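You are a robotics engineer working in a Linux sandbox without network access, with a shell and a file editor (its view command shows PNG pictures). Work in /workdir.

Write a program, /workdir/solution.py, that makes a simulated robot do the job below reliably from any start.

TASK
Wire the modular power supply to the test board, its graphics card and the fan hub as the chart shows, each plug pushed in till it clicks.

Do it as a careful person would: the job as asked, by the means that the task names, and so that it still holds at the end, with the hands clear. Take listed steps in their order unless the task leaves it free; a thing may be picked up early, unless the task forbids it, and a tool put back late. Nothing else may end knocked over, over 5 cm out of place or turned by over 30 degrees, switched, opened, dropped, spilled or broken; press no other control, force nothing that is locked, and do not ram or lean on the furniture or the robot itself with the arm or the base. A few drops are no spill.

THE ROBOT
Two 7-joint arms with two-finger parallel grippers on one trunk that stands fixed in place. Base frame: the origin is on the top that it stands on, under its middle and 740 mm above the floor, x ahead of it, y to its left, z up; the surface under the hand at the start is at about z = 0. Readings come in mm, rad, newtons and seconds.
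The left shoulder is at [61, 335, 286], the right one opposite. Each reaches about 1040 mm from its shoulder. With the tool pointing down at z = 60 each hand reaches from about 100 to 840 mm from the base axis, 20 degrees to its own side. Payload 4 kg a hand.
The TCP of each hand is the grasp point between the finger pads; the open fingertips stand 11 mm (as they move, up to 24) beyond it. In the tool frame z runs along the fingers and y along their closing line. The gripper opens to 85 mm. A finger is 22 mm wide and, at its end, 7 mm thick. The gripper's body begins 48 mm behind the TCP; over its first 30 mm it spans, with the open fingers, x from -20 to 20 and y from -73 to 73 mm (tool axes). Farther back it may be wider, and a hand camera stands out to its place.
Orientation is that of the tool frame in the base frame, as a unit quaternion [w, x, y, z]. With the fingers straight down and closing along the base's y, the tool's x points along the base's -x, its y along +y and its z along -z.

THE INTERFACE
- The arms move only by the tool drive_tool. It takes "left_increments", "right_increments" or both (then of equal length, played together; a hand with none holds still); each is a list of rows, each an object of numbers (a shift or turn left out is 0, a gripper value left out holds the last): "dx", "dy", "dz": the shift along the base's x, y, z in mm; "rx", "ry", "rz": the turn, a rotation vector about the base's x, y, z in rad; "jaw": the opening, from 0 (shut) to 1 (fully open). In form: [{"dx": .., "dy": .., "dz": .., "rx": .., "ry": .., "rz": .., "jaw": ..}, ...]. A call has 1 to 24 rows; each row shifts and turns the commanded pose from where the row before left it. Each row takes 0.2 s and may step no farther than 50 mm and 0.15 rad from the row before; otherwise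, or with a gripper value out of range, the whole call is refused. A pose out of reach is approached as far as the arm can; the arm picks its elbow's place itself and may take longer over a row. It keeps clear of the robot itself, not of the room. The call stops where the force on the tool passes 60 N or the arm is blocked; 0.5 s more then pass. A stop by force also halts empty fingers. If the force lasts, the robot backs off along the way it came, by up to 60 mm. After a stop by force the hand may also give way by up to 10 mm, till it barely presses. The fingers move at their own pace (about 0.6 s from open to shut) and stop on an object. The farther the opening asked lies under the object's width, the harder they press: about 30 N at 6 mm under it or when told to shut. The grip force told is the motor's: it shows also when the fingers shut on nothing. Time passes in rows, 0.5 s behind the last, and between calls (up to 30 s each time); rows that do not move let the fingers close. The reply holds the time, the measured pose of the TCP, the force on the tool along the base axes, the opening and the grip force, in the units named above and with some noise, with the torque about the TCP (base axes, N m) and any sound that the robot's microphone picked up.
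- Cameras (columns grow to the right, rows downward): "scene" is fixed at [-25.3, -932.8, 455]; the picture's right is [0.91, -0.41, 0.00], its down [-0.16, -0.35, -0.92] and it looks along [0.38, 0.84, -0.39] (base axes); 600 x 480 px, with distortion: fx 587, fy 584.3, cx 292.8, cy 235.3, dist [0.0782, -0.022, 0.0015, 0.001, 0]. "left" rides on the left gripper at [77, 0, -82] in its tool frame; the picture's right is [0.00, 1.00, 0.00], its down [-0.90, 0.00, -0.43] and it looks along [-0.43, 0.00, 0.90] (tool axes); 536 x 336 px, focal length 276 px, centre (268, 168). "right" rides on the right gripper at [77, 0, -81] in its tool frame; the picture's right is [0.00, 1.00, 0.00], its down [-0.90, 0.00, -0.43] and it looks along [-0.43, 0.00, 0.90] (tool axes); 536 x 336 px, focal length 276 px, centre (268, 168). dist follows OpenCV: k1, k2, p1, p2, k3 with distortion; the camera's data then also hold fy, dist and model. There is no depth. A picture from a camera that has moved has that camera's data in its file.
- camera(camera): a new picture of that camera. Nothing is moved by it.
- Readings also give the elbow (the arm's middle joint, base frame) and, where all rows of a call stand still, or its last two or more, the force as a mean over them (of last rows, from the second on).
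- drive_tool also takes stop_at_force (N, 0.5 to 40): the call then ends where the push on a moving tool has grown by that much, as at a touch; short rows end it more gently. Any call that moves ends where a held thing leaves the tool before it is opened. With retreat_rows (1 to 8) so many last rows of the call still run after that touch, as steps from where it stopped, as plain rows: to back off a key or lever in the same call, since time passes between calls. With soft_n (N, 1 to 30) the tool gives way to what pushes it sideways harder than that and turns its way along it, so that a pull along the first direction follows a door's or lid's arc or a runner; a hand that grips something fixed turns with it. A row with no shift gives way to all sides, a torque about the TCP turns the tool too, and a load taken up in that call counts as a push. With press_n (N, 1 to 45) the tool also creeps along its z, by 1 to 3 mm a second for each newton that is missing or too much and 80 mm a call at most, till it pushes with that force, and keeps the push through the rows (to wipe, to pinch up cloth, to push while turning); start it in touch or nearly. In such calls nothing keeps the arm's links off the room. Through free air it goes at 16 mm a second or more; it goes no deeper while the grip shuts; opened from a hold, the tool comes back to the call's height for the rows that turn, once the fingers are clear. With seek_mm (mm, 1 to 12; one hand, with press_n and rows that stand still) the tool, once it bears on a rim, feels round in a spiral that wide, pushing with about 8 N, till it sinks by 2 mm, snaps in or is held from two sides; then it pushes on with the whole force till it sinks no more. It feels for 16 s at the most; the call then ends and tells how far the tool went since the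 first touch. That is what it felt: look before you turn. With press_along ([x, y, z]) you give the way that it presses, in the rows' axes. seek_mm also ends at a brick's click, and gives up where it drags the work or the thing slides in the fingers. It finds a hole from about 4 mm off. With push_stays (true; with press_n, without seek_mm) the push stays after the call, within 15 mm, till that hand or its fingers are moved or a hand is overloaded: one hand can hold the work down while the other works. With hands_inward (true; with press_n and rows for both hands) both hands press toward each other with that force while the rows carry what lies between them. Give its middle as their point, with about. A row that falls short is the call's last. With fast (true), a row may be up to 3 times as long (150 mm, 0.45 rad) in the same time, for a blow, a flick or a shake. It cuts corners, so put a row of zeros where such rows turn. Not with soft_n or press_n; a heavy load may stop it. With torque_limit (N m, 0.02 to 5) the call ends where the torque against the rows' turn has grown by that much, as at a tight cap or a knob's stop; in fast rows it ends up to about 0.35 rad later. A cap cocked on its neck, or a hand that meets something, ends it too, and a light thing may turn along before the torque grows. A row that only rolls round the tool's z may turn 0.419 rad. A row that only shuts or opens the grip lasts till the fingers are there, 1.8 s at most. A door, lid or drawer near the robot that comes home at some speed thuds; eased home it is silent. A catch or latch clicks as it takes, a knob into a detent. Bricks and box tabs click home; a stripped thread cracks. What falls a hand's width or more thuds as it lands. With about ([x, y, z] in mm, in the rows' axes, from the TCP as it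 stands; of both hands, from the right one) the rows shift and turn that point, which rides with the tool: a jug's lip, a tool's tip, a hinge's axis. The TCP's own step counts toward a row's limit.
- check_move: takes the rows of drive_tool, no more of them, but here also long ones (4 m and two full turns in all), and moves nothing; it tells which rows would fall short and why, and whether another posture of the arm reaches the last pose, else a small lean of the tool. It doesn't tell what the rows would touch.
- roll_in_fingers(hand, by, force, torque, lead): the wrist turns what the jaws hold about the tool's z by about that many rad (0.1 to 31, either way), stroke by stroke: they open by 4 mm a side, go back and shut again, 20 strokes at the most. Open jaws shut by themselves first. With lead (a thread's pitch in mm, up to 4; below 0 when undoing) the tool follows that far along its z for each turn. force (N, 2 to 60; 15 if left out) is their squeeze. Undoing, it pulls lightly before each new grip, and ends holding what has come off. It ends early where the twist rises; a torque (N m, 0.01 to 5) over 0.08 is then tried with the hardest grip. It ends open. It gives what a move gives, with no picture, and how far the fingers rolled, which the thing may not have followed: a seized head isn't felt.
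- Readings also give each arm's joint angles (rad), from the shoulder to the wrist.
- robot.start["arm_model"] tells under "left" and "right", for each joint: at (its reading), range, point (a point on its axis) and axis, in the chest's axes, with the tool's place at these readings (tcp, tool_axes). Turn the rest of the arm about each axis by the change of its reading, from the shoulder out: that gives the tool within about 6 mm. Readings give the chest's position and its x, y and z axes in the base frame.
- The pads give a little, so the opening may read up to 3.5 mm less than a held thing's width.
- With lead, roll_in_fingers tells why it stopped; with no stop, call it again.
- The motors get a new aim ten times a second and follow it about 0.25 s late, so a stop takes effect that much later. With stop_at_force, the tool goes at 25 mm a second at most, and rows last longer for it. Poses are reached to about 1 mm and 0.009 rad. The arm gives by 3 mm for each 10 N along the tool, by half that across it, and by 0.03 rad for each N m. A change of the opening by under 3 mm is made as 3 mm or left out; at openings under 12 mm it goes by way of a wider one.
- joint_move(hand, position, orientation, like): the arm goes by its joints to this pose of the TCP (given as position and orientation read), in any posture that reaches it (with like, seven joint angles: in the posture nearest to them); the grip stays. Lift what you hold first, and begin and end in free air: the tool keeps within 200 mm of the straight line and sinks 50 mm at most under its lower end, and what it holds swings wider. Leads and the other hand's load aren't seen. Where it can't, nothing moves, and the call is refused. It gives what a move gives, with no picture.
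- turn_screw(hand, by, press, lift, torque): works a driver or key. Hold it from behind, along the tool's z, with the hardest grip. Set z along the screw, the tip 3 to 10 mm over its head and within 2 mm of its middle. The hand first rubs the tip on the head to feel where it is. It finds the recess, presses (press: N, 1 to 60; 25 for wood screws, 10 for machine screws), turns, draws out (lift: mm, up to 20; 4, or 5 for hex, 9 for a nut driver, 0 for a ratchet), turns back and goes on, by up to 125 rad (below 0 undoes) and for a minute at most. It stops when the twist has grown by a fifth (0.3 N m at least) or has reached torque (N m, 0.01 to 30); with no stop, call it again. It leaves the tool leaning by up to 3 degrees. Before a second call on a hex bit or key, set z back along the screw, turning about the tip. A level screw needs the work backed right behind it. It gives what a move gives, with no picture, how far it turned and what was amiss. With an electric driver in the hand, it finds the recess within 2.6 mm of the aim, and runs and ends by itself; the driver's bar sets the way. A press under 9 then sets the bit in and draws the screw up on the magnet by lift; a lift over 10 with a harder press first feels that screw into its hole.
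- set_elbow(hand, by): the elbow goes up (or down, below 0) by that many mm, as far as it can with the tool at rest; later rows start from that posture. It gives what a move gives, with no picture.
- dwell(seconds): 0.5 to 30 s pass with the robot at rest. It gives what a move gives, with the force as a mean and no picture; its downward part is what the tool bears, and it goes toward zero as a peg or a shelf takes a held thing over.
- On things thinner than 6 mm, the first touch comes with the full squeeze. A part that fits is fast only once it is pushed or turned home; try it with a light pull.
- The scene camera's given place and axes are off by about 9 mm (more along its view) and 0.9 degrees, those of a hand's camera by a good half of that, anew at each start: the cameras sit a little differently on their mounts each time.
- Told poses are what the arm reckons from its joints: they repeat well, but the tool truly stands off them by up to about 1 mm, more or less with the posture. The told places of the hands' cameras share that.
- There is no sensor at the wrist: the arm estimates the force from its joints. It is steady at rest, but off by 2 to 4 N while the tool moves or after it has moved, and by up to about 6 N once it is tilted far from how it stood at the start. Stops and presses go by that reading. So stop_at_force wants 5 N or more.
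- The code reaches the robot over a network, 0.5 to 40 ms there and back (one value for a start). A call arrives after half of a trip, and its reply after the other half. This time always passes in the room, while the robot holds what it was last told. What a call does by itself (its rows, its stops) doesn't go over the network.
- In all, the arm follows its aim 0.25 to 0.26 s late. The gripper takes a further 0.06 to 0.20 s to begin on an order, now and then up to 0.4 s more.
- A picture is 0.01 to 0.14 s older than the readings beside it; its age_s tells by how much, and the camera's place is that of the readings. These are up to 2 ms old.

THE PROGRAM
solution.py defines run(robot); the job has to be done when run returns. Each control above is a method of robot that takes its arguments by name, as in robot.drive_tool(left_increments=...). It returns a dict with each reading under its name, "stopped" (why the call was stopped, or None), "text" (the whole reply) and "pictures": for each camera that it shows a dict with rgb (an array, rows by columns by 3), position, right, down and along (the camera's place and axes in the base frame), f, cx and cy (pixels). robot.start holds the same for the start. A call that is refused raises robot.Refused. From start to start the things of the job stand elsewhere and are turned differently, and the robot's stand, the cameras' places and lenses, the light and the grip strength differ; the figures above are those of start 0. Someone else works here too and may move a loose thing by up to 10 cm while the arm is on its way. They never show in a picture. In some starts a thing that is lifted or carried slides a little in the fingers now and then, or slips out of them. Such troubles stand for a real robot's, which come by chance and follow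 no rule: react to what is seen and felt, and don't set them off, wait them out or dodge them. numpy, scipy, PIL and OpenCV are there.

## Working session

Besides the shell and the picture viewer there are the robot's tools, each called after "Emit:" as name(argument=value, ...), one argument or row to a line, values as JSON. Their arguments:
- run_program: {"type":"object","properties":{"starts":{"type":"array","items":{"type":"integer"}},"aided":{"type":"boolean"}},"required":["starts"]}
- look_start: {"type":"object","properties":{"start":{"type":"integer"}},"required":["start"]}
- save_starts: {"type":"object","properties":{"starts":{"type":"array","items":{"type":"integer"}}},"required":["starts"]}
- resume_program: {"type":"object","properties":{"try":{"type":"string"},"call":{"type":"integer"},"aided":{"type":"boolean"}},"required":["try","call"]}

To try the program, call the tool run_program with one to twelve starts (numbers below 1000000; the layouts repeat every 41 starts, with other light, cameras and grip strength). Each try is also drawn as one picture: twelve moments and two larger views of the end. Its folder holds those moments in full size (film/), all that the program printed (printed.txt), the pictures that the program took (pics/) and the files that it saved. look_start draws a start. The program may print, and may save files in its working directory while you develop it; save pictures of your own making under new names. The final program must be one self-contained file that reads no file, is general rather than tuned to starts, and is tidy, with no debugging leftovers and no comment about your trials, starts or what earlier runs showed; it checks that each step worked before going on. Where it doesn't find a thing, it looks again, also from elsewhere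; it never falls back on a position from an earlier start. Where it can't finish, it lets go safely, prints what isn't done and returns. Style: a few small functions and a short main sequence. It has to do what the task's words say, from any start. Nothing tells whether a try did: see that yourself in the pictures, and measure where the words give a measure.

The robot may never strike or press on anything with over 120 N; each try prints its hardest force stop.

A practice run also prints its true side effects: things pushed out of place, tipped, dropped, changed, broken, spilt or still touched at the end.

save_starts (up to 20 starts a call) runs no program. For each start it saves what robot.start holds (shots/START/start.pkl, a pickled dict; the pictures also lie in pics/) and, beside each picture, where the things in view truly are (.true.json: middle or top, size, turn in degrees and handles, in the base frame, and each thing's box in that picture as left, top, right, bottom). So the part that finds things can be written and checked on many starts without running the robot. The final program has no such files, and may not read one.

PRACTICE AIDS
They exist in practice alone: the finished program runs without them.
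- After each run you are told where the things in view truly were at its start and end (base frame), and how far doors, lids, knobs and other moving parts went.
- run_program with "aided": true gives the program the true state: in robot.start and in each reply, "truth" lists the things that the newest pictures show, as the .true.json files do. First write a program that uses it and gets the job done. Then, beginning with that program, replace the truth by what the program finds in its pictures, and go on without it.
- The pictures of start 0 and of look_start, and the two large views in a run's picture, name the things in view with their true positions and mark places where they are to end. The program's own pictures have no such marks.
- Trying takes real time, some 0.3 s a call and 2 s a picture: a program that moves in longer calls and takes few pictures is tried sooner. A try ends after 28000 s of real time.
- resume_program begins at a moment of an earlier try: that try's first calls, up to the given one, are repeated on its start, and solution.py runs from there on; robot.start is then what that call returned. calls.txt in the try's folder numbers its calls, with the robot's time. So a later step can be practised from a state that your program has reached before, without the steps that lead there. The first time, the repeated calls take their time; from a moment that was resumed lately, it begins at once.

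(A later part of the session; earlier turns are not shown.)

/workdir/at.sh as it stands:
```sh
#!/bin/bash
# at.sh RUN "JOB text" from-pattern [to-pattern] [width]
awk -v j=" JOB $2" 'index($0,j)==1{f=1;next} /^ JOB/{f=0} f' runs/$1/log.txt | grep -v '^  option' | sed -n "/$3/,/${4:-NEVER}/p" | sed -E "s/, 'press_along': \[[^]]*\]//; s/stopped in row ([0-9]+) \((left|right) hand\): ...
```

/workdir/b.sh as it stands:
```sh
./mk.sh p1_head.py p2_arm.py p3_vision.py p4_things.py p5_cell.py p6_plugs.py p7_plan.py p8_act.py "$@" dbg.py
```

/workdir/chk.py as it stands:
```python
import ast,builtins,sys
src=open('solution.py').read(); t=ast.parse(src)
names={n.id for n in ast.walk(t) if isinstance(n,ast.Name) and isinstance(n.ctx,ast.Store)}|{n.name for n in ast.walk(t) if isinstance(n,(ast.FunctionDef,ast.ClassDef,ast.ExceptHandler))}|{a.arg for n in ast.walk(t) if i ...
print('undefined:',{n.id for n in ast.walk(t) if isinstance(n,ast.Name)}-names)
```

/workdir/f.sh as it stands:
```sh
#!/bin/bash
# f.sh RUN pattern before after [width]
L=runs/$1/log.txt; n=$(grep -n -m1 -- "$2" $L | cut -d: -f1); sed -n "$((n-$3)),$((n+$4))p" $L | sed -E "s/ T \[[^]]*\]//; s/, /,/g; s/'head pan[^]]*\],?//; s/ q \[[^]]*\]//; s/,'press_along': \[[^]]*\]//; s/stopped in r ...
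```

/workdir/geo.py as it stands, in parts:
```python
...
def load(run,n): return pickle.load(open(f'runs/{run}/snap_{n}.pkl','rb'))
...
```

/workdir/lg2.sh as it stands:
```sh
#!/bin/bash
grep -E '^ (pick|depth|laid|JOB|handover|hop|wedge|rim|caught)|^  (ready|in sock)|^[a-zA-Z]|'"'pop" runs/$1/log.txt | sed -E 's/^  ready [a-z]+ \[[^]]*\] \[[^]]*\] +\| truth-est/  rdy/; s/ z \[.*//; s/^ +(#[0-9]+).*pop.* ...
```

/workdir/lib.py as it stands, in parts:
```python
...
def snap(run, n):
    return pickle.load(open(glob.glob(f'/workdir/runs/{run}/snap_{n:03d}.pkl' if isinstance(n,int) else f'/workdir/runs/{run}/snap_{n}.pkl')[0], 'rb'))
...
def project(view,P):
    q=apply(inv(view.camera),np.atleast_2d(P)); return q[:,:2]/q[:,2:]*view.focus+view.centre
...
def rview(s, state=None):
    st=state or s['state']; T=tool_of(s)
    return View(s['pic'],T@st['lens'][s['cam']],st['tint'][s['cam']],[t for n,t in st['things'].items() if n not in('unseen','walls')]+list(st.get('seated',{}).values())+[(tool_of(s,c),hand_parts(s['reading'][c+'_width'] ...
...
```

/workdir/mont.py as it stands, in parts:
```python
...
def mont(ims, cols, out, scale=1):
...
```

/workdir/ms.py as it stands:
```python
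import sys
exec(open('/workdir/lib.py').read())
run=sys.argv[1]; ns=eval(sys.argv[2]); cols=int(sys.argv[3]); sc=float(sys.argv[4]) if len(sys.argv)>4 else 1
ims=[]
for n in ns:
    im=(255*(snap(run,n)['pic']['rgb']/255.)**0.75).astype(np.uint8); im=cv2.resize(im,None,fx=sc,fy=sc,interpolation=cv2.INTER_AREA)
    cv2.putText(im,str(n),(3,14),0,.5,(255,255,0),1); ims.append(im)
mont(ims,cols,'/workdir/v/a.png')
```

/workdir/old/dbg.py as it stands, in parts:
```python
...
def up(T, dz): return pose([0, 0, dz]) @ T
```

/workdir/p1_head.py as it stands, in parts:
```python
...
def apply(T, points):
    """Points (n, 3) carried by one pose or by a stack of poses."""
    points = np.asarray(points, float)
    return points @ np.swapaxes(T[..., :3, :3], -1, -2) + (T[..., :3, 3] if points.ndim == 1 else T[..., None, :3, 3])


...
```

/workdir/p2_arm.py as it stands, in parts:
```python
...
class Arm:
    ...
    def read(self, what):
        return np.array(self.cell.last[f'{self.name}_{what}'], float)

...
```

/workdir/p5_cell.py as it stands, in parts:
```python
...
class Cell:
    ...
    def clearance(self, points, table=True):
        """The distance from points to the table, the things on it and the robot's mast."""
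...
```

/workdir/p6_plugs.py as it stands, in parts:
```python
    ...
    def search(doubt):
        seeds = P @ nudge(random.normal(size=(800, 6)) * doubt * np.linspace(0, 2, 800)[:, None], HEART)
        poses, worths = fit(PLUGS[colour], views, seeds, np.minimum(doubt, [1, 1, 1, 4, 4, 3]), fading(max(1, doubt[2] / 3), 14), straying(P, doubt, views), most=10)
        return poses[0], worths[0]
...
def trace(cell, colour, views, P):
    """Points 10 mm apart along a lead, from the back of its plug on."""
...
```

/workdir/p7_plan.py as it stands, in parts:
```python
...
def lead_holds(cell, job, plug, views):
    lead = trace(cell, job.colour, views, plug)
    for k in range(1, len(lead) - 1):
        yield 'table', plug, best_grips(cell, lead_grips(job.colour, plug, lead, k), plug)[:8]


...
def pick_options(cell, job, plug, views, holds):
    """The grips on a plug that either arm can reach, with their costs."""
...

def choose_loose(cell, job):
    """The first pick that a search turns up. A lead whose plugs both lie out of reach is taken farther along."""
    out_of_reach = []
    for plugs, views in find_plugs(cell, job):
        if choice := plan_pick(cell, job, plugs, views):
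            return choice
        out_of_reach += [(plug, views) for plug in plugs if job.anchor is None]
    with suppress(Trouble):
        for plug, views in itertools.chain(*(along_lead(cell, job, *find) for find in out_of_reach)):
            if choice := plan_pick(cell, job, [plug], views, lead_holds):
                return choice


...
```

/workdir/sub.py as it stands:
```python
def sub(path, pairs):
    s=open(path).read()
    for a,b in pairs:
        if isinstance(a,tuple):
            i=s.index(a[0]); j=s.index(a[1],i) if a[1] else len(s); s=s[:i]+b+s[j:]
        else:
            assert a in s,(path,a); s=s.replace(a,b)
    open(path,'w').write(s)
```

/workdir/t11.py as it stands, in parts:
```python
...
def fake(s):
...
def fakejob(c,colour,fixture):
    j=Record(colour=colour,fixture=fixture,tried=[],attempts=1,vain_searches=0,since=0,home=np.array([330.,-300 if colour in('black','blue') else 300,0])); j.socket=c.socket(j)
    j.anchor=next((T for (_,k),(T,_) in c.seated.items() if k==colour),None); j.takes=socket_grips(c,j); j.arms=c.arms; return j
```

```bash
cd /workdir; python3 ms.py 050_start282 "[13,14,17,18,19,21]" 3 1; ./at.sh 050_start282 "red test board 0" "pick" NEVER 150 | sed -E "s/\{head pan[^}]*\}//" | tail -32 | head -26
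```

```text
pick table left lead 0 -103 [ 341. 57.4 49. 5.6 -162.7 12.7] 135
#62 dr l 1718.7 [417.7,51.1,150.7] F [-0.4,3.0,1.9] w 20.9 0.1 
#63 jm l 1720.1 [430.8,51.5,213.4] e 0.9 dq 0.03 F [0.1,2.5,1.7] w 20.9 
#64 jm l 1721.6 [448.0,54.1,212.9] e 0.3 dq 0.03 F [0.2,1.7,1.3] w 20.9 
#65 jm l 1723.1 [467.3,53.3,217.6] e 0.5 dq 0.04 F [0.2,0.2,1.5] w 20.9 
#66 jm l 1724.7 [453.2,61.1,99.1] e 0.4 dq 0.02 F [0.7,1.1,1.8] w 20.9 
#67 dr l 1726.6 [449.2,63.3,64.3] F [0.7,0.4,3.0] w 20.9 0.2 {saf: 20} 
#68 snap 14 left
refit red [340.9 57. 49. ] [-177 -18 -171] [ 0.1 -0.3 0.1 0.1 0.6 -0.4] 16 17 [0.29 0.04] | truth-est [-0.1 0.7 -0.6] yaw 5.0 tilt 108 z [32.0,58.0]
#69 dr l 1728.1 [447.2,63.0,54.8] F [0.6,1.6,3.2] w 20.9 0.0 {saf: 20} 
#70 dr l 1729.8 [446.1,65.9,40.1] F [0.8,0.4,1.7] w 20.9 0.1 {saf: 8} 
#71 dr l 1730.8 [446.4,65.0,40.7] F [0.8,0.1,3.3] w 5.3 37.9 
#72 dr l 1733.3 [446.1,65.0,89.9] F [0.4,0.6,0.9] w 5.3 37.3 {saf: 20} 
red plug,test board: the plug must be taken anew
#73 jm l 1742.9 [446.3,65.2,135.4] e 0.5 dq 0.02 F [0.7,0.3,-0.1] w 5.3 
#74 jm l 1745.2 [449.0,195.2,135.4] e 0.7 dq 0.02 F [1.5,0.9,2.4] w 5.3 
#75 jm l 1747.9 [451.7,324.2,135.4] e 0.6 dq 0.03 F [0.2,1.4,0.5] w 5.3 
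#76 jm l 1749.2 [451.5,323.9,68.9] e 1.0 dq 0.05 F [0.0,2.0,2.9] w 5.3 
laid [354.5 318.3 12.1 9.6 162.7 -46. ]
#77 dr l 1750.9 [452.4,324.3,52.7] F [-1.1,1.7,2.0] w 5.3 38.8 {saf: 8} 
#78 dr l 1751.8 [452.5,324.3,52.7] F [-0.3,1.7,1.2] w 19.1 0.1 
#79 dr l 1752.8 [452.4,324.3,52.6] F [-0.3,1.5,1.1] w 25.3 0.1 
#80 dr l 1755.7 [445.5,334.7,112.2] F [0.7,0.8,0.6] w 25.3 0.0 {saf: 12} 
#81 dr l 1760.5 [441.8,340.3,220.4] F [0.3,1.8,1.0] w 25.3 0.0 {saf: 12} 
#82 jm l 1762.5 [408.2,339.8,267.8] e 0.9 dq 0.02 F [-0.2,0.8,1.0] w 25.3 
#83 jm l 1764.5 [356.4,338.6,344.5] e 0.9 dq 0.06 F [0.9,0.5,2.2] w 25.3 
```

View /workdir/v/a.png

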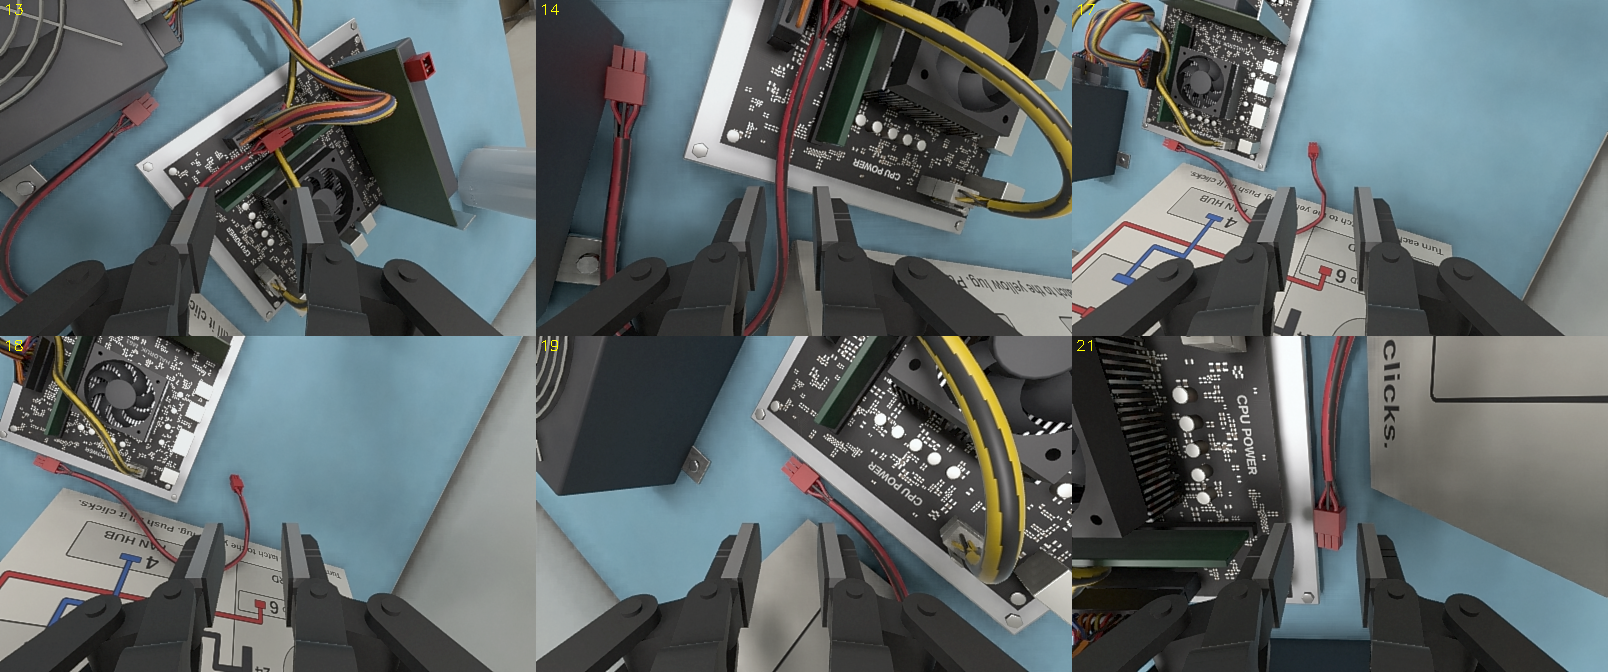

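```bash
cd /workdir; cat > e52.py <<'E'
from sub import sub
sub('p7_plan.py', [(("def choose_loose(cell, job):", "    with suppress(Trouble):\n        for plug, views in itertools.chain"), '''def choose_loose(cell, job):
    """The first good pick that a search turns up. A lead whose plugs both lie out of reach is taken farther along."""
    finds, out_of_reach = find_plugs(cell, job), []
    for plugs, views in finds:
        if choice := plan_pick(cell, job, plugs, views):
            other = choice.use == 'table' and job.anchor is None and plan_pick(cell, job, *next(finds, ([], views)))
            return other if other and other.total < choice.total else choice
        out_of_reach += [(plug, views) for plug in plugs if job.anchor is None]
''')])
E
python3 e52.py; cat >> xr.py <<'E'
_pp, _fp = plan_pick, find_plugs
def plan_pick(cell, job, plugs, views, holds=plug_holds):
    return None if job.attempts == 1 and job.fixture == 'test board' and holds is plug_holds else _pp(cell, job, plugs, views, holds)
def find_plugs(cell, job):
    return itertools.islice(_fp(cell, job), 2 if job.attempts == 1 and job.fixture == 'test board' else 100)
E
./b.sh xr.py && python3 chk.py
```

```text
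undefined: set()
```

Emit:
resume_program(
  try="044_start282",
  call=837,
  aided=true,
)

```text
start 282: the program ran to its end; ended at 2548 s after 475 calls; force stops 0; side effects: none; picture: runs/051_start282/film.png
truly, at the start (base frame, mm): twenty-four-pin power lead middle [173.0, -230.0, 6.0]; black twenty-four-pin plug middle [274.0, -209.0, 7.0], turned -103.0 degrees; black twenty-four-pin plug middle [255.0, -293.0, 7.0], turned -102.0 degrees; eight-pin power lead middle [192.0, 383.0, 4.0]; white eight-pin plug middle [297.0, 331.0, 7.0], turned -129.0 degrees; white eight-pin plug middle [264.0, 290.0, 7.0], turned -129.0 degrees; six-pin power lead middle [304.0, 380.0, 9.0]; red six-pin plug middle [378.0, 457.0, 7.0], turned -54.0 degrees; red six-pin plug middle [407.0, 417.0, 7.0], turned -54.0 degrees; four-pin power lead middle [413.0, -346.0, 3.0]; blue four-pin plug middle [471.0, -270.0, 7.0], turned -54.0 degrees; blue four-pin plug middle [503.0, -313.0, 7.0], turned -54.0 degrees; wiring chart middle [555.0, 309.0, 133.0], turned -87.0 degrees
truly, at the end (base frame, mm): twenty-four-pin power lead middle [310.0, 21.0, 74.0]; black twenty-four-pin plug middle [368.0, -57.0, 33.0], turned -91.0 degrees; black twenty-four-pin plug middle [347.0, 43.0, 42.0], turned 180.0 degrees; eight-pin power lead middle [334.0, 51.0, 59.0]; white eight-pin plug middle [368.0, -57.0, 65.0], turned -89.0 degrees; white eight-pin plug middle [413.0, 166.0, 42.0], turned -89.0 degrees; six-pin power lead middle [248.0, -50.0, 97.0]; red six-pin plug middle [249.0, 62.0, 126.0], turned 89.0 degrees; red six-pin plug middle [369.0, -133.0, 66.0], turned -90.0 degrees; four-pin power lead middle [248.0, -93.0, 44.0]; blue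 four-pin plug middle [369.0, -133.0, 32.0], turned -90.0 degrees; blue four-pin plug middle [229.0, -93.0, 36.0], turned -90.0 degrees; wiring chart middle [555.0, 309.0, 133.0], turned -87.0 degrees
2 ok; 0 pops; red-t:no loose plug was found that a; red-t:plug must be taken anew; red-p:plug must be taken anew
```

```bash
cd /workdir; R=$(ls -t runs | head -1); ./lg2.sh $R | cut -c1-330; grep -E "standin|^ pick|^  plug|^ JOB" runs/$R/log.txt | cut -c1-150 | head -40
```

```text
 |XX red-t no loose plug was found that a hand can get at
 |table l lead 0 128 |XX red-t plug must be taken anew |laid 301 319
 |handover l nose 150 64 |handover 22 |rdy [-0.5 -1.3 -0.9] y180 t4 |rim 0.5~0.5~4.8 |d9.2 T |ok red-t
 |table l body 170 125 |XX red-p plug must be taken anew |laid 329 312
 |handover r flat 10 94 |handover 26 |rdy [1.3 -0.2 -0.4] y-1 t89 |rim -0.0~4.8 |d9.4 T |ok red-p |in?0.61,0.1 |in?0.33,-1.5
 JOB red test board 0 connect
  plug red [352.7  58.3  45. ] [  5  21 178] 0.0 0.19 0.5 | truth-est [ 5.3 -0.1 -0.4] yaw 5.0 tilt 108 z [32.0, 58.0]
  plug red [341.1  57.   49.6] [ 178  -15 -164] 0.0 0.26 0.51 | truth-est [0.  1.9 0.1] yaw 5.0 tilt 108 z [32.0, 58.0]
  plug red [407.7 -12.8   7.7] [-171    1   84] 0.3 0.3 0.64 | truth-est [-0.  -1.1  0.5] yaw 9.0 tilt 90 z [0.0, 14.0]
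  standin red [426.   65.   21.7] [-161  -19    0] 12 | truth-est [ 36.1  66.5 -26.9] yaw 9.0 tilt 90 z [0.0, 14.0]
  standin red [496.4   2.2   8.9] [-164   -7    0] 12 | truth-est [ 88.4 -11.2 -12.8] yaw 9.0 tilt 90 z [0.0, 14.0]
 JOB red test board 1 connect
  plug red [341.4  57.3  48. ] [-179   -6 -167] 0.0 0.24 0.51 | truth-est [0.9 1.  0.1] yaw 5.0 tilt 108 z [32.0, 58.0]
  plug red [342.   58.7  36.1] [-178    7    1] 0.0 0.17 0.36 | truth-est [0.8 1.2 6.1] yaw 5.0 tilt 108 z [32.0, 58.0]
  plug red [408.1 -11.    8.6] [-171    9  -65] -1.6 0.22 0.65 | truth-est [ 1.1  2.3 -3.7] yaw 9.0 tilt 90 z [0.0, 14.0]
  plug red [407.7 -11.    9.2] [-170    5  180] 0.2 0.3 0.7 | truth-est [0.5 0.5 1.2] yaw 9.0 tilt 90 z [0.0, 14.0]
  plug red [341.   57.5  49.4] [-179  -19 -169] 0.0 0.23 0.42 | truth-est [-0.2  0.6 -0.4] yaw 5.0 tilt 108 z [32.0, 58.0]
 pick table left lead 0 -109 [ 341.    57.5   49.4    4.  -160.    16.2] 128
 JOB red test board 2 connect
  plug red [294.2 273.9   9.4] [-173    2 -158] -0.6 0.43 0.91 | truth-est [-0.9 -0.7 -0.7] yaw 6.0 tilt 86 z [-2.0, 19.0]
  plug red [294.6 273.5   9.8] [-173    8 -152] -0.3 0.39 0.87 | truth-est [-0.4  0.4  0.4] yaw 6.0 tilt 86 z [-2.0, 19.0]
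  plug red [308.  274.1   9.9] [-171    9 -150] 1.0 0.33 0.33 | truth-est [12.8  0.6 -1.8] yaw 6.0 tilt 86 z [-2.0, 19.0]
 pick handover left nose 150 3 [294.2 273.9   9.4 -10.  172.8 -33.2] 64
 JOB red power supply 0 connect
  plug red [353.   88.1  32.9] [133  -6  60] 0.0 0.18 -0.14 | truth-est [-100.   -30.    27.9] yaw 171.0 tilt 73 z [-1.0, 23.0]
  plug red [449.8  39.6  25.5] [ -5  -3 123] 0.0 0.2 0.21 | truth-est [ 14.3 -11.9   7.2] yaw 171.0 tilt 73 z [-1.0, 23.0]
  plug red [370.7  82.6  66.6] [-58  58  93] 0.0 0.17 -0.14 | truth-est [ 99.9  37.6 -53.1] yaw 171.0 tilt 73 z [-1.0, 23.0]
  plug red [363.5  77.1  61. ] [136 -55 -18] 0.0 0.15 -0.21 | truth-est [-85.8 -48.6  33.8] yaw 171.0 tilt 73 z [-1.0, 23.0]
  plug red [464.4  35.5  10.2] [  -8   15 -178] -1.0 0.33 0.69 | truth-est [ 0.3 -1.3 -0.2] yaw 171.0 tilt 73 z [-1.0, 23.0]
 pick table left body 170 -10 [ 464.4   35.5   10.2 -175.3   12.4   23.5] 125
 JOB red power supply 1 connect
  plug red [333.4 303.1   7.4] [ 70   8 -88] -0.7 0.37 0.69 | truth-est [ 0.6  0.6 -0.1] yaw 161.0 tilt 85 z [-1.0, 17.0]
 pick handover right flat 10 10 [333.4 303.1   7.4 -81.1 -48.3  61.2] 94
```

```bash
cd /workdir; cat > t104.py <<'E'
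from t11 import *
run='051_start282'; ims=[]
for last,what,colour,P in pickle.load(open(f'runs/{run}/notes.pkl','rb')):
    if what=='standin':
        c=fake(snap(run,last)); vs=[rview(snap(run,n)) for n in (last-1,last)]
        lead=trace(c,colour,vs,P); print(last,P[:3,3].round(),len(lead),lead.round().tolist(), c.clearance(lead,table=False).round())
        for v in vs:
            im=v.picture['rgb'].copy()
            for p in project(v,lead): cv2.circle(im,tuple(p.round().astype(int).tolist()),2,(0,255,0),-1)
            cv2.circle(im,tuple(project(v,apply(P,[-13.,0,0]))[0].round().astype(int).tolist()),3,(0,0,255),-1); ims.append(im)
mont(ims,2,'v/a.png')
E
python3 t104.py
```

```text
15 [426.  65.  22.] 3 [[447.0, 73.0, 15.0], [456.0, 75.0, 13.0], [466.0, 74.0, 14.0]] [11. 18. 10.]
17 [496.   2.   9.] 7 [[518.0, 9.0, 6.0], [527.0, 14.0, 5.0], [535.0, 19.0, 4.0], [542.0, 26.0, 3.0], [549.0, 33.0, 2.0], [557.0, 40.0, 2.0], [564.0, 47.0, 3.0]] [28. 33. 39. 44. 37. 30. 24.]
```

View /workdir/v/a.png

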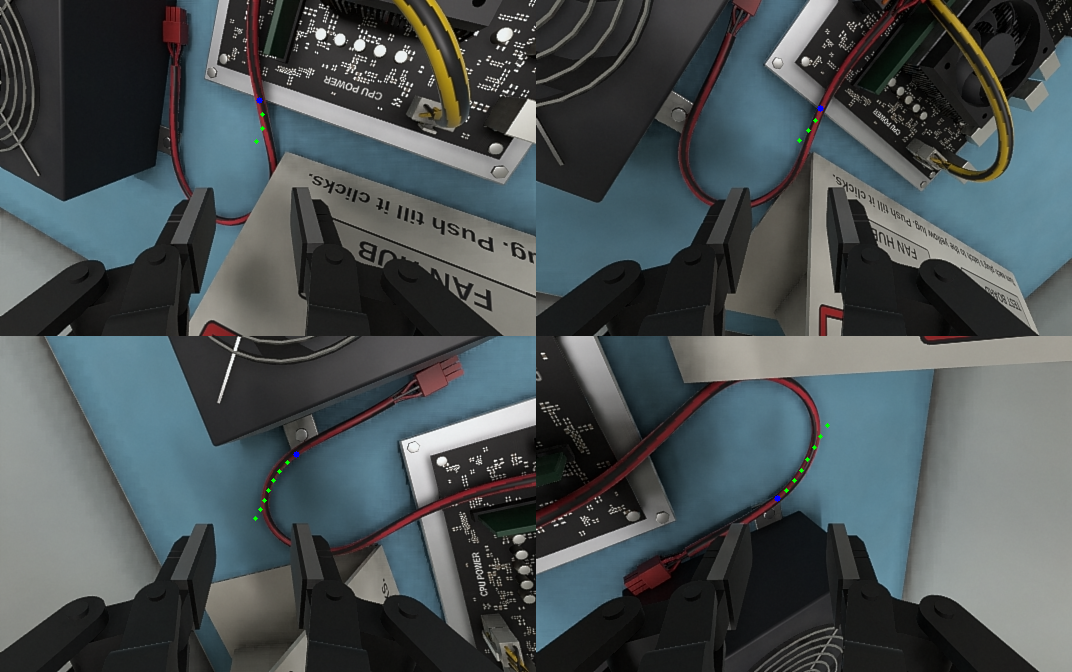

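```bash
cd /workdir; python3 mks.py "044_start270|black test board 0|red-t,red-p" >/dev/null; cat >> xr.py <<'E'
_pp, _fp = plan_pick, find_plugs
def plan_pick(cell, job, plugs, views, holds=plug_holds):
    return None if job.attempts == 1 and job.fixture == 'test board' and holds is plug_holds else _pp(cell, job, plugs, views, holds)
def find_plugs(cell, job):
    return itertools.islice(_fp(cell, job), 1 if job.attempts == 1 and job.fixture == 'test board' else 100)
E
./b.sh xr.py && python3 chk.py
```

```text
undefined: set()
```

Emit:
resume_program(
  try="044_start270",
  call=92,
  aided=true,
)

```text
start 270: the program ran to its end; ended at 1741 s after 839 calls; force stops 2, the hardest at 102 N; side effects: none; picture: runs/052_start270/film.png
truly, at the start (base frame, mm): twenty-four-pin power lead middle [292.0, -226.0, 8.0]; black twenty-four-pin plug middle [381.0, -168.0, 7.0], turned -85.0 degrees; black twenty-four-pin plug middle [389.0, -253.0, 7.0], turned -85.0 degrees; eight-pin power lead middle [211.0, 230.0, 4.0]; white eight-pin plug middle [328.0, 239.0, 7.0], turned -99.0 degrees; white eight-pin plug middle [320.0, 187.0, 7.0], turned -99.0 degrees; six-pin power lead middle [257.0, 356.0, 4.0]; red six-pin plug middle [365.0, 375.0, 7.0], turned -93.0 degrees; red six-pin plug middle [362.0, 325.0, 7.0], turned -93.0 degrees; four-pin power lead middle [472.0, -277.0, 3.0]; blue four-pin plug middle [565.0, -301.0, 7.0], turned -121.0 degrees; blue four-pin plug middle [537.0, -347.0, 7.0], turned -121.0 degrees; wiring chart middle [647.0, 231.0, 133.0], turned -89.0 degrees
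truly, at the end (base frame, mm): twenty-four-pin power lead middle [311.0, -158.0, 22.0]; black twenty-four-pin plug middle [419.0, -107.0, 32.0], turned -89.0 degrees; black twenty-four-pin plug middle [389.0, -224.0, 7.0], turned -106.0 degrees; eight-pin power lead middle [211.0, 230.0, 4.0]; white eight-pin plug middle [328.0, 239.0, 7.0], turned -100.0 degrees; white eight-pin plug middle [320.0, 187.0, 7.0], turned -99.0 degrees; six-pin power lead middle [345.0, -45.0, 107.0]; red six-pin plug middle [344.0, -105.0, 8.0], turned -34.0 degrees; red six-pin plug middle [300.0, 12.0, 126.0], turned 90.0 degrees; four-pin power lead middle [472.0, -277.0, 3.0]; blue four-pin plug middle [565.0, -301.0, 7.0], turned -121.0 degrees; blue four-pin plug middle [537.0, -347.0, 7.0], turned -121.0 degrees
3 ok; 2 pops; red-t:no loose plug was found that a; red-p:jaws missed the plug; red-p:plug must be taken anew; red-p:plug has turned in the fingers; the red plug came out of the test bo; red-t:no loose plug was found that a; red-p:no free way for the left arm
```

```bash
cd /workdir; R=$(ls -t runs | head -1); ./lg2.sh $R | cut -c1-330; grep -E "standin|^ pick|^ JOB" runs/$R/log.txt | cut -c1-150 | head -40; ./at.sh $R "red test board 0" "pick" NEVER 150 | sed -E "s/\{head pan[^}]*\}//" | tail -36 | head -30
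```

```text
 |XX red-t no loose plug was found that a hand can get at
 |handover l nose 0 73 |handover 26 |rdy [1.9 1.1 -0.3] y180 t2 |rdy [1.3 1.1 0. ] y180 t2 |rim -1.3~4.2 |d7.9 T |ok red-t
 |table l lead 45 153 |XX red-p jaws missed the plug
 |table l body 170 150 |XX red-p plug must be taken anew |laid 417 263
 |handover l nose 150 89 |handover 31 |POP#351 |rdy [-4.4 -0.5 -4.1] y-1 t167 |rdy [1.3 -1.2 -1.4] y-1 t167 |rim 2.9 |rim 2.0~0.4~2.1~-0.8~2.7~-2.7~-0.2~0.4~1.9~2.5~-0.6~-1.7~3.4 |d7.5 F |rdy [-0.5 -1. -0.2] y0 t132 |XX red-p plug has turned in the fingers |laid 155 36 |in?-0.82,1.2 |in?-0.84,1.3 |the red plug came out of the te
 |in?-0.86,0.2 |socket l body 0 59 |rdy [0.1 -0.5 0.1] y-1 t90 |rim -0.7~6.1 |d8.4 T |ok red-p
 |in?-0.41,-5.8 |XX red-t no loose plug was found that a hand can get at
 |socket l body 50 30 |POP#759 |XX red-p no free way for the left arm |laid 374 -257
 |socket l body 80 43 |rdy [0.8 -0.1 -0.2] y180 t1 |rim -1.2~4.0 |d7.9 T |ok red-t
 JOB red test board 0 connect
  standin red [293.5 378.7   2.1] [-6  0  0] 11 | truth-est [80.3  3.8  2.5] yaw -3.0 tilt 90 z [0.0, 14.0]
  standin red [213.7 383.3   4.2] [10 -1  0] 11 | truth-est [156.1 -35.4  -2.6] yaw -3.0 tilt 90 z [0.0, 14.0]
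  standin red [280.7 329.2   3.9] [-3 -3  0] 12 | truth-est [90.2 -0.2 -2.3] yaw -3.0 tilt 90 z [0.0, 14.0]
  standin red [220.8 331.9   3.1] [-8  2  0] 9 | truth-est [149.3  13.6   6.5] yaw -3.0 tilt 90 z [0.0, 14.0]
 JOB red test board 1 connect
 pick handover left nose 0 13 [370.6 324.7   5.1  -0.5   0.1  -2.7] 73
 JOB red power supply 0 connect
 pick table left lead 45 -130 [ 351.8  207.    10.8 -117.2 -102.6   74.2] 153
 JOB red power supply 1 connect
 pick table left body 170 -21 [ 351.6  207.2   10.8 -116.8 -102.8   74. ] 150
 JOB red power supply 2 connect
 pick handover left nose 150 5 [390.8 215.1  10.7 116.9 111.8 -23.9] 89
 JOB red power supply 3 connect
 pick socket left body 0 -14 [157.2  30.7   5.9   6.   -6.1 -94.6] 59
 JOB red test board 2 connect
 JOB red power supply 4 lift_clear
 pick socket left body 50 -29 [ 429.1 -182.8   63.8    0.     0.    -0.2] 30
 JOB red test board 3 connect
 pick socket left body 80 -28 [ 353.7 -177.1   11.9   82.1  -31.8 -145.6] 43
```

```bash
cd /workdir; grep -n "force on the tool passed\|blocked\|hardest" runs/052_start270/log.txt | cut -c1-260 | head; cat > t105.py <<'E'
from t11 import *
run='052_start270'; ims=[]
for last,what,colour,P in pickle.load(open(f'runs/{run}/notes.pkl','rb')):
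    if what=='standin':
        c=fake(snap(run,last)); vs=[rview(snap(run,n)) for n in (last-1,last)]; j=fakejob(c,'red','test board')
        lead=trace(c,colour,vs,P); print(last,P[:3,3].round(),len(lead),lead[:,2].round(1).tolist(), [len(g) for _,_,g in lead_holds(c,j,P,vs)], len(list(pick_options(c,j,P,vs,lead_holds))))
        for v in vs:
            im=v.picture['rgb'].copy()
            for p in project(v,lead): cv2.circle(im,tuple(p.round().astype(int).tolist()),2,(0,255,0),-1)
            cv2.circle(im,tuple(project(v,apply(P,[-13.,0,0]))[0].round().astype(int).tolist()),3,(0,0,255),-1); ims.append(im)
mont(ims[:4],2,'v/a.png')
E
python3 t105.py
```

```text
434:    #349 jm l 822.4 [400.3, 28.5, 211.3] e 107.6 q [0.4, 0.2, -0.3, 2.1, 0.0, 0.4, 1.4] dq 0.49 F [-3.6, -12.2, -9.7] w 24.8 stopped (left hand): the force on the tool passed its limit at 82 N (the readings are from after the stop); the commanded pose is n
435:    #350 jm l 823.7 [400.8, 35.0, 219.3] e 207.8 q [0.6, 0.2, -0.2, 2.1, 0.2, 0.4, 1.4] dq 0.78 F [1.0, -12.8, -6.2] w 20.5 stopped (left hand): the force on the tool passed its limit at 102 N (the readings are from after the stop); the commanded pose is n
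9 [294. 379.   2.] 11 [2.3, 2.7, 3.3, 3.8, 4.4, 4.7, 4.8, 4.7, 4.4, 4.0, 3.8] [2, 2, 2, 2, 2, 2, 2, 2, 2] 0
11 [214. 383.   4.] 3 [3.8, 3.7, 4.3] [2] 0
13 [281. 329.   4.] 9 [3.2, 3.1, 3.1, 3.1, 3.4, 3.8, 4.2, 4.8, 5.4] [2, 2, 2, 2, 2, 2, 4] 2
15 [221. 332.   3.] 4 [4.4, 5.4, 6.5, 7.9] [4, 4] 2
```

```bash
cd /workdir; ./f.sh 052_start270 "#349 " 22 10 230 | sed -E "s/\{'head pan[^}]*\}//"; sed -n 434,435p runs/052_start270/log.txt | cut -c130-400
```

```text
#330 jm l 793.8 [426.2,-12.3,165.3] e 0.7 dq 0.02 F [-1.2,1.1,3.2] w 11.9  
#331 jm l 795.8 [444.0,-131.6,192.3] e 0.4 dq 0.06 F [-1.7,-0.3,2.3] w 11.9  
#332 dr r 796.7 [250.0,-549.9,400.0] F [-0.5,1.4,0.8] w 35.6 0.0   
#333 jm r 799.0 [309.6,-520.9,431.5] e 0.7 dq 0.08 F [-3.0,1.0,-0.6] w 35.6  
#334 jm r 801.1 [380.0,-476.0,416.7] e 0.2 dq 0.07 F [-1.5,0.0,-2.5] w 35.6  
#335 jm r 803.5 [457.2,-385.6,348.7] e 0.6 dq 0.02 F [-1.3,0.6,-1.1] w 35.1  
#336 jm r 805.7 [480.5,-227.1,231.2] e 0.5 dq 0.02 F [-0.2,-0.1,-1.9] w 35.1  
#337 snap 53 left
#338 snap 54 right
refit red [ 452.  -151.8  191.7] [ 120   81 -169] [ 1.   0.6  0.1  0.1 -1.5  1.2] 79 83 [0.23 0.36] | truth-est [ 0.  -0.4  0.3] yaw -72.0 tilt 11 z [181.0,220.0]
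#339 dr r 809.0 [466.9,-194.5,209.5] F [0.2,0.6,-1.9] w 35.6 0.1 {'saf': 20}  
#340 snap 55 left
#341 snap 56 right
refit red [ 452.3 -151.6  191.7] [ 116   81 -173] [-0.1  0.3 -0.1 -0.1 -0.3  0.7] 86 87 [0.25 0.34] | truth-est [ 0.1 -0.6  0.3] yaw -72.0 tilt 11 z [181.0,220.0]
#342 dr r 811.0 [463.0,-181.5,209.3] F [-1.3,-0.1,-3.0] w 35.1 0.0 {'saf': 20}  
take 10 [-1.  -0.  -0.2] -5 [4.5]
#343 dr r 812.6 [459.2,-170.8,209.2] F [-1.3,-0.2,-2.8] w 35.1 0.1 {'saf': 8}  
#344 dr r 813.7 [459.2,-170.8,209.2] F [-0.5,0.0,-2.8] w 14.9 39.5   
#345 dr l 814.6 [443.7,-131.3,191.9] F [-1.7,-0.4,2.7] w 25.7 0.0   
#346 dr l 815.8 [438.7,-114.9,193.1] F [-2.6,-0.2,3.5] w 25.7 0.1 {'saf': 20}  
#347 dr l 818.7 [424.5,-71.8,231.8] F [-0.6,-1.1,2.0] w 25.7 0.0 {'saf': 12}  
#348 jm l 820.9 [412.0,-2.0,206.1] e 2.1 dq 0.04 F [-0.6,-4.6,-3.8] w 25.1  
#349 jm l 822.4 [400.3,28.5,211.3] e 107.6 dq 0.49 F [-3.6,-12.2,-9.7] w 24.8 stopped (left hand): the force on the tool passed its limit at 82 N (the readings are from after the stop); the commanded pose is now the measured one 
#350 jm l 823.7 [400.8,35.0,219.3] e 207.8 dq 0.78 F [1.0,-12.8,-6.2] w 20.5 stopped (left hand): the force on the tool passed its limit at 102 N (the readings are from after the stop); the commanded pose is now the measured one 
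#351 jm l 826.3 [388.1,227.1,335.0] e 0.6 dq 0.05 F [-0.9,0.7,0.8] w 17.6  {'heard': 'pop'}
#352 jm l 829.1 [250.0,399.8,400.6] e 0.6 dq 0.02 F [0.0,0.0,0.2] w 17.6  
#353 jm r 830.4 [430.1,-160.5,189.2] e 0.5 dq 0.04 F [-0.2,1.5,-2.4] w 14.3  
#354 jm r 832.0 [411.8,-167.2,164.0] e 0.5 dq 0.02 F [0.9,1.0,-1.7] w 14.3  
#355 jm r 833.8 [393.8,-174.4,138.1] e 0.7 dq 0.01 F [0.4,2.7,-2.2] w 14.3  
#356 jm r 836.2 [375.6,-182.6,112.4] e 0.7 dq 0.02 F [-1.8,2.1,0.7] w 14.9  
#357 jm r 837.4 [376.2,-183.1,81.0] e 0.8 dq 0.04 F [-1.0,1.4,0.0] w 14.9  
#358 snap 57 right
sockets [0.5 0.1 0.9]
ped (left hand): the force on the tool passed its limit at 82 N (the readings are from after the stop); the commanded pose is now the measured one 
ed (left hand): the force on the tool passed its limit at 102 N (the readings are from after the stop); the commanded pose is now the measured one 
```

View /workdir/v/a.png

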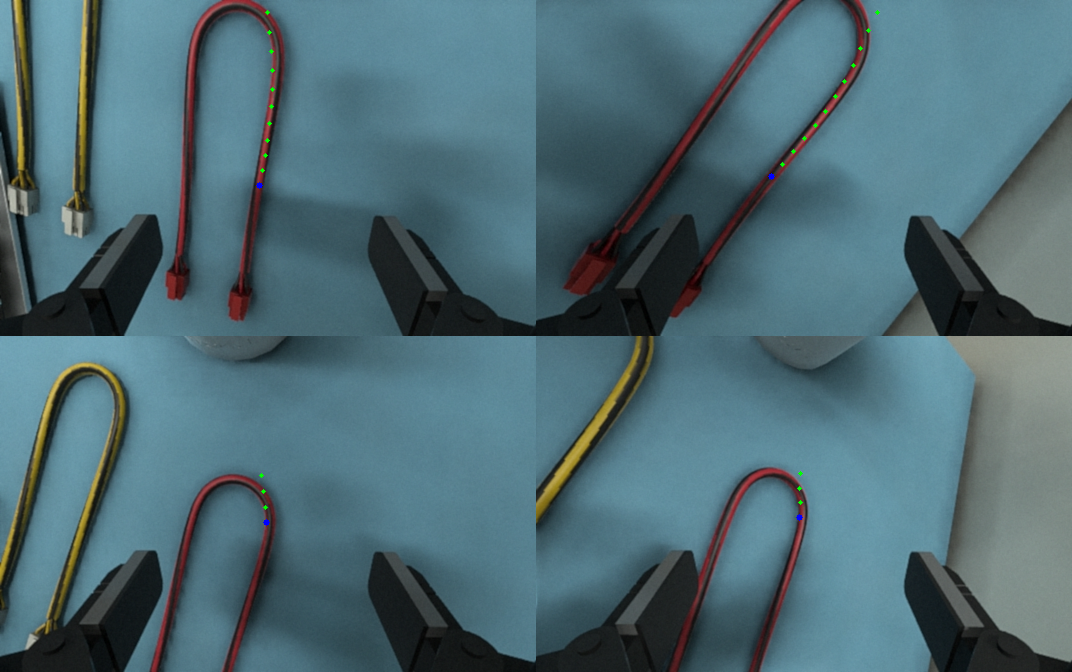

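```bash
cd /workdir; cat > st4.py <<'E'
import sys,glob,re,os
for run in sorted(glob.glob('runs/0[2-9]*_*')):
    if not os.path.exists(run+'/log.txt') or run[5:8]<sys.argv[1]: continue
    L=open(run+'/log.txt').read()
    for blk in L.split('\n JOB ')[1:]:
        h=blk.split('\n')[0].split(); ev=[]
        for m in re.finditer(r'#(\d+) jm (\w) [^\n]*? F \[([^\]]*)\] w \S+ ([^\n]*)',blk):
            F=sum(float(x)**2 for x in m.group(3).split(','))**.5; s=m.group(4); st=re.search(r'limit at (\d+)',s)
            if F>12 or st or 'blocked' in s or "'pop" in s: 
                pre=blk[:m.start()]; phase='ok' if '\nok ' in pre else 'fail' if re.search(r'\n\w+ plug, ',pre) else 'rdy' if 'ready' in pre else 'take' if '  take' in pre else 'pick' if '\n pick' in pre else 'look'
                ev.append(f"{phase}:{m.group(2)}{F:.0f}{'!'+st.group(1) if st else ''}{'B' if 'blocked' in s else ''}{'P' if 'pop' in s else ''}")
        if ev:
            p=re.search(r'\n pick (\w+) (\w)\w+ (\w+) (-?\d+)',blk)
            print(run[5:8],run.split('start')[1],h[0][:3]+'-'+h[1][0],' '.join(p.groups()) if p else '',' '.join(ev)[:110])
E
python3 st4.py 030; ls runs | grep -cE "^0(3[0-2]|40|42|43|44)_"
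```

```text
032 83 whi-t handover l nose 10 pick:l25
032 83 whi-t handover l nose -10 pick:l25
032 83 whi-t handover l nose 0 pick:l22 fail:l16
032 83 whi-p socket l body 0 pick:l21
032 83 whi-p socket l body -20 pick:l19
032 86 red-p handover r flat 10 fail:r15 fail:r12B
032 87 whi-t handover l nose 0 take:l3B
032 87 whi-p  look:l3B
032 93 red-p handover l nose 170 take:l4B fail:l3B
032 95 red-p handover r flat 10 take:l28 fail:l2P
040 132 bla-t handover r nose -50 fail:r22
040 144 blu-f handover r flat 170 fail:r27 fail:r3P
042 168 blu-f table r lead 0 fail:r14B fail:r23 fail:r20
042 172 red-p handover r flat 10 take:l21 fail:l11B fail:l3P
042 192 red-p handover r flat 20 take:l31 fail:l2P
042 192 red-p table l lead 45 fail:l23 fail:l13 fail:l40 fail:l16 fail:l36
042 192 red-p handover l nose -50 take:r4P
042 192 red-t socket l body 60 pick:l28
043 205 bla-t handover r nose 0 ok:r16
043 216 red-p handover l nose 170 take:r20 fail:r33 fail:r19 fail:r27
043 218 bla-t table r lead 0 fail:r18 fail:r16
043 220 whi-t socket l body 80 pick:l16
044 255 bla-t handover r nose -50 ok:r18
044 268 bla-t handover l nose 150 take:l17!83 take:l17!84 take:l19!77 fail:l4!69P
044 270 bla-t socket l body 60 ok:l10B ok:l9B ok:l13!80
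044 270 bla-t handover r flat -160 ok:r19
044 270 red-p handover l nose 160 take:l3P
046 265 bla-t handover r nose 20 ok:l27 ok:l26P ok:l14B ok:l28
052 270 red-p handover l nose 150 take:l16!82 take:l14!102 take:l1P
58
```

```bash
cd /workdir; cat > st5.py <<'E'
import sys,glob,re,os,collections
C=collections.defaultdict(list)
for run in sorted(glob.glob('runs/0[2-9]*_*')):
    if not os.path.exists(run+'/log.txt') or run[5:8]<sys.argv[1]: continue
    L=open(run+'/log.txt').read()
    for blk in L.split('\n JOB ')[1:]:
        h=blk.split('\n')[0].split()
        if h[0]=='black' or h[-1]=='lift_clear': continue
        p=re.search(r'\n pick (\w+) (\w)\w+ (\w+) (-?\d+)',blk); t=re.search(r'\n\w+ plug, [^:]*: (?:the )?(.*)',blk)
        if not p: continue
        lean=int(p.group(4)); use=p.group(1)
        key=(h[0][:3]+'-'+h[1][0],use,p.group(3) if use!='socket' else '','up' if abs(lean)>90 and p.group(3)!='flat' and use!='table' else '')
        r=t.group(1)[:10] if t else 'ok'
        if use=='table' and r=='plug must ': r='ok'
        C[key].append(r+('P' if "'pop" in blk and use!='socket' else ''))
for k in sorted(C,key=str): print(*k,'|',dict(collections.Counter(C[k]).most_common()))
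E
python3 st5.py 030
```

```text
blu-f handover flat  | {'ok': 2, 'something ': 1, 'plug has tP': 1}
blu-f handover nose  | {'ok': 46, 'plug did n': 2, 'right arm ': 2}
blu-f handover nose up | {'ok': 5, 'jaws misse': 1}
blu-f socket   | {'ok': 1}
blu-f table body  | {'ok': 4}
blu-f table lead  | {'ok': 4}
blu-p handover nose  | {'jaws misse': 1, 'plug must ': 1}
blu-p handover nose up | {'ok': 1}
blu-p socket   | {'ok': 62, 'plug slipp': 2}
blu-p table body  | {'ok': 4}
red-p handover flat  | {'ok': 30, 'no free waP': 2, 'right arm ': 2, 'jaws misse': 1, 'no free wa': 1, 'lead is caP': 1, 'plug has t': 1}
red-p handover nose  | {'something ': 1, 'plug slippP': 1}
red-p handover nose up | {'ok': 10, 'left arm w': 2, 'something ': 1, 'lead is caP': 1, 'okP': 1, 'plug has tP': 1}
red-p socket   | {'ok': 9}
red-p table body  | {'ok': 9, 'plug slipp': 1}
red-p table lead  | {'ok': 6, 'jaws misse': 5}
red-t handover flat  | {'ok': 3, 'plug did n': 1}
red-t handover nose  | {'ok': 55, 'something ': 3, 'plug slipp': 1, 'jaws misse': 1, 'left arm w': 1}
red-t handover nose up | {'ok': 3}
red-t socket   | {'ok': 5, 'no free wa': 1}
red-t socket  up | {'ok': 1, 'plug slipp': 1}
red-t table body  | {'jaws misse': 1}
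red-t table lead  | {'ok': 4, 'jaws misse': 2, 'plug is no': 1}
whi-p handover flat  | {'ok': 14, 'plug has t': 3, 'something ': 1, 'plug slipp': 1, 'plug must ': 1}
whi-p handover nose  | {'jaws misse': 1, 'left arm w': 1}
whi-p handover nose up | {'ok': 3, 'plug did n': 1, 'jaws misse': 1}
whi-p socket   | {'ok': 33, 'left arm w': 8, 'plug did n': 2, 'plug slipp': 1, 'plug must ': 1}
whi-p table lead  | {'ok': 9, 'jaws misse': 1}
whi-t handover flat  | {'ok': 2}
whi-t handover nose  | {'ok': 51, 'left arm w': 10, 'jaws misse': 6, 'right arm ': 3, 'plug did n': 2, 'plug slipp': 1, 'plug is no': 1, 'plug must ': 1}
whi-t handover nose up | {'ok': 2, 'plug did n': 1}
whi-t socket   | {'plug slipp': 2, 'plug did n': 1}
whi-t table body  | {'ok': 1}
whi-t table lead  | {'jaws misse': 6, 'ok': 4}
```

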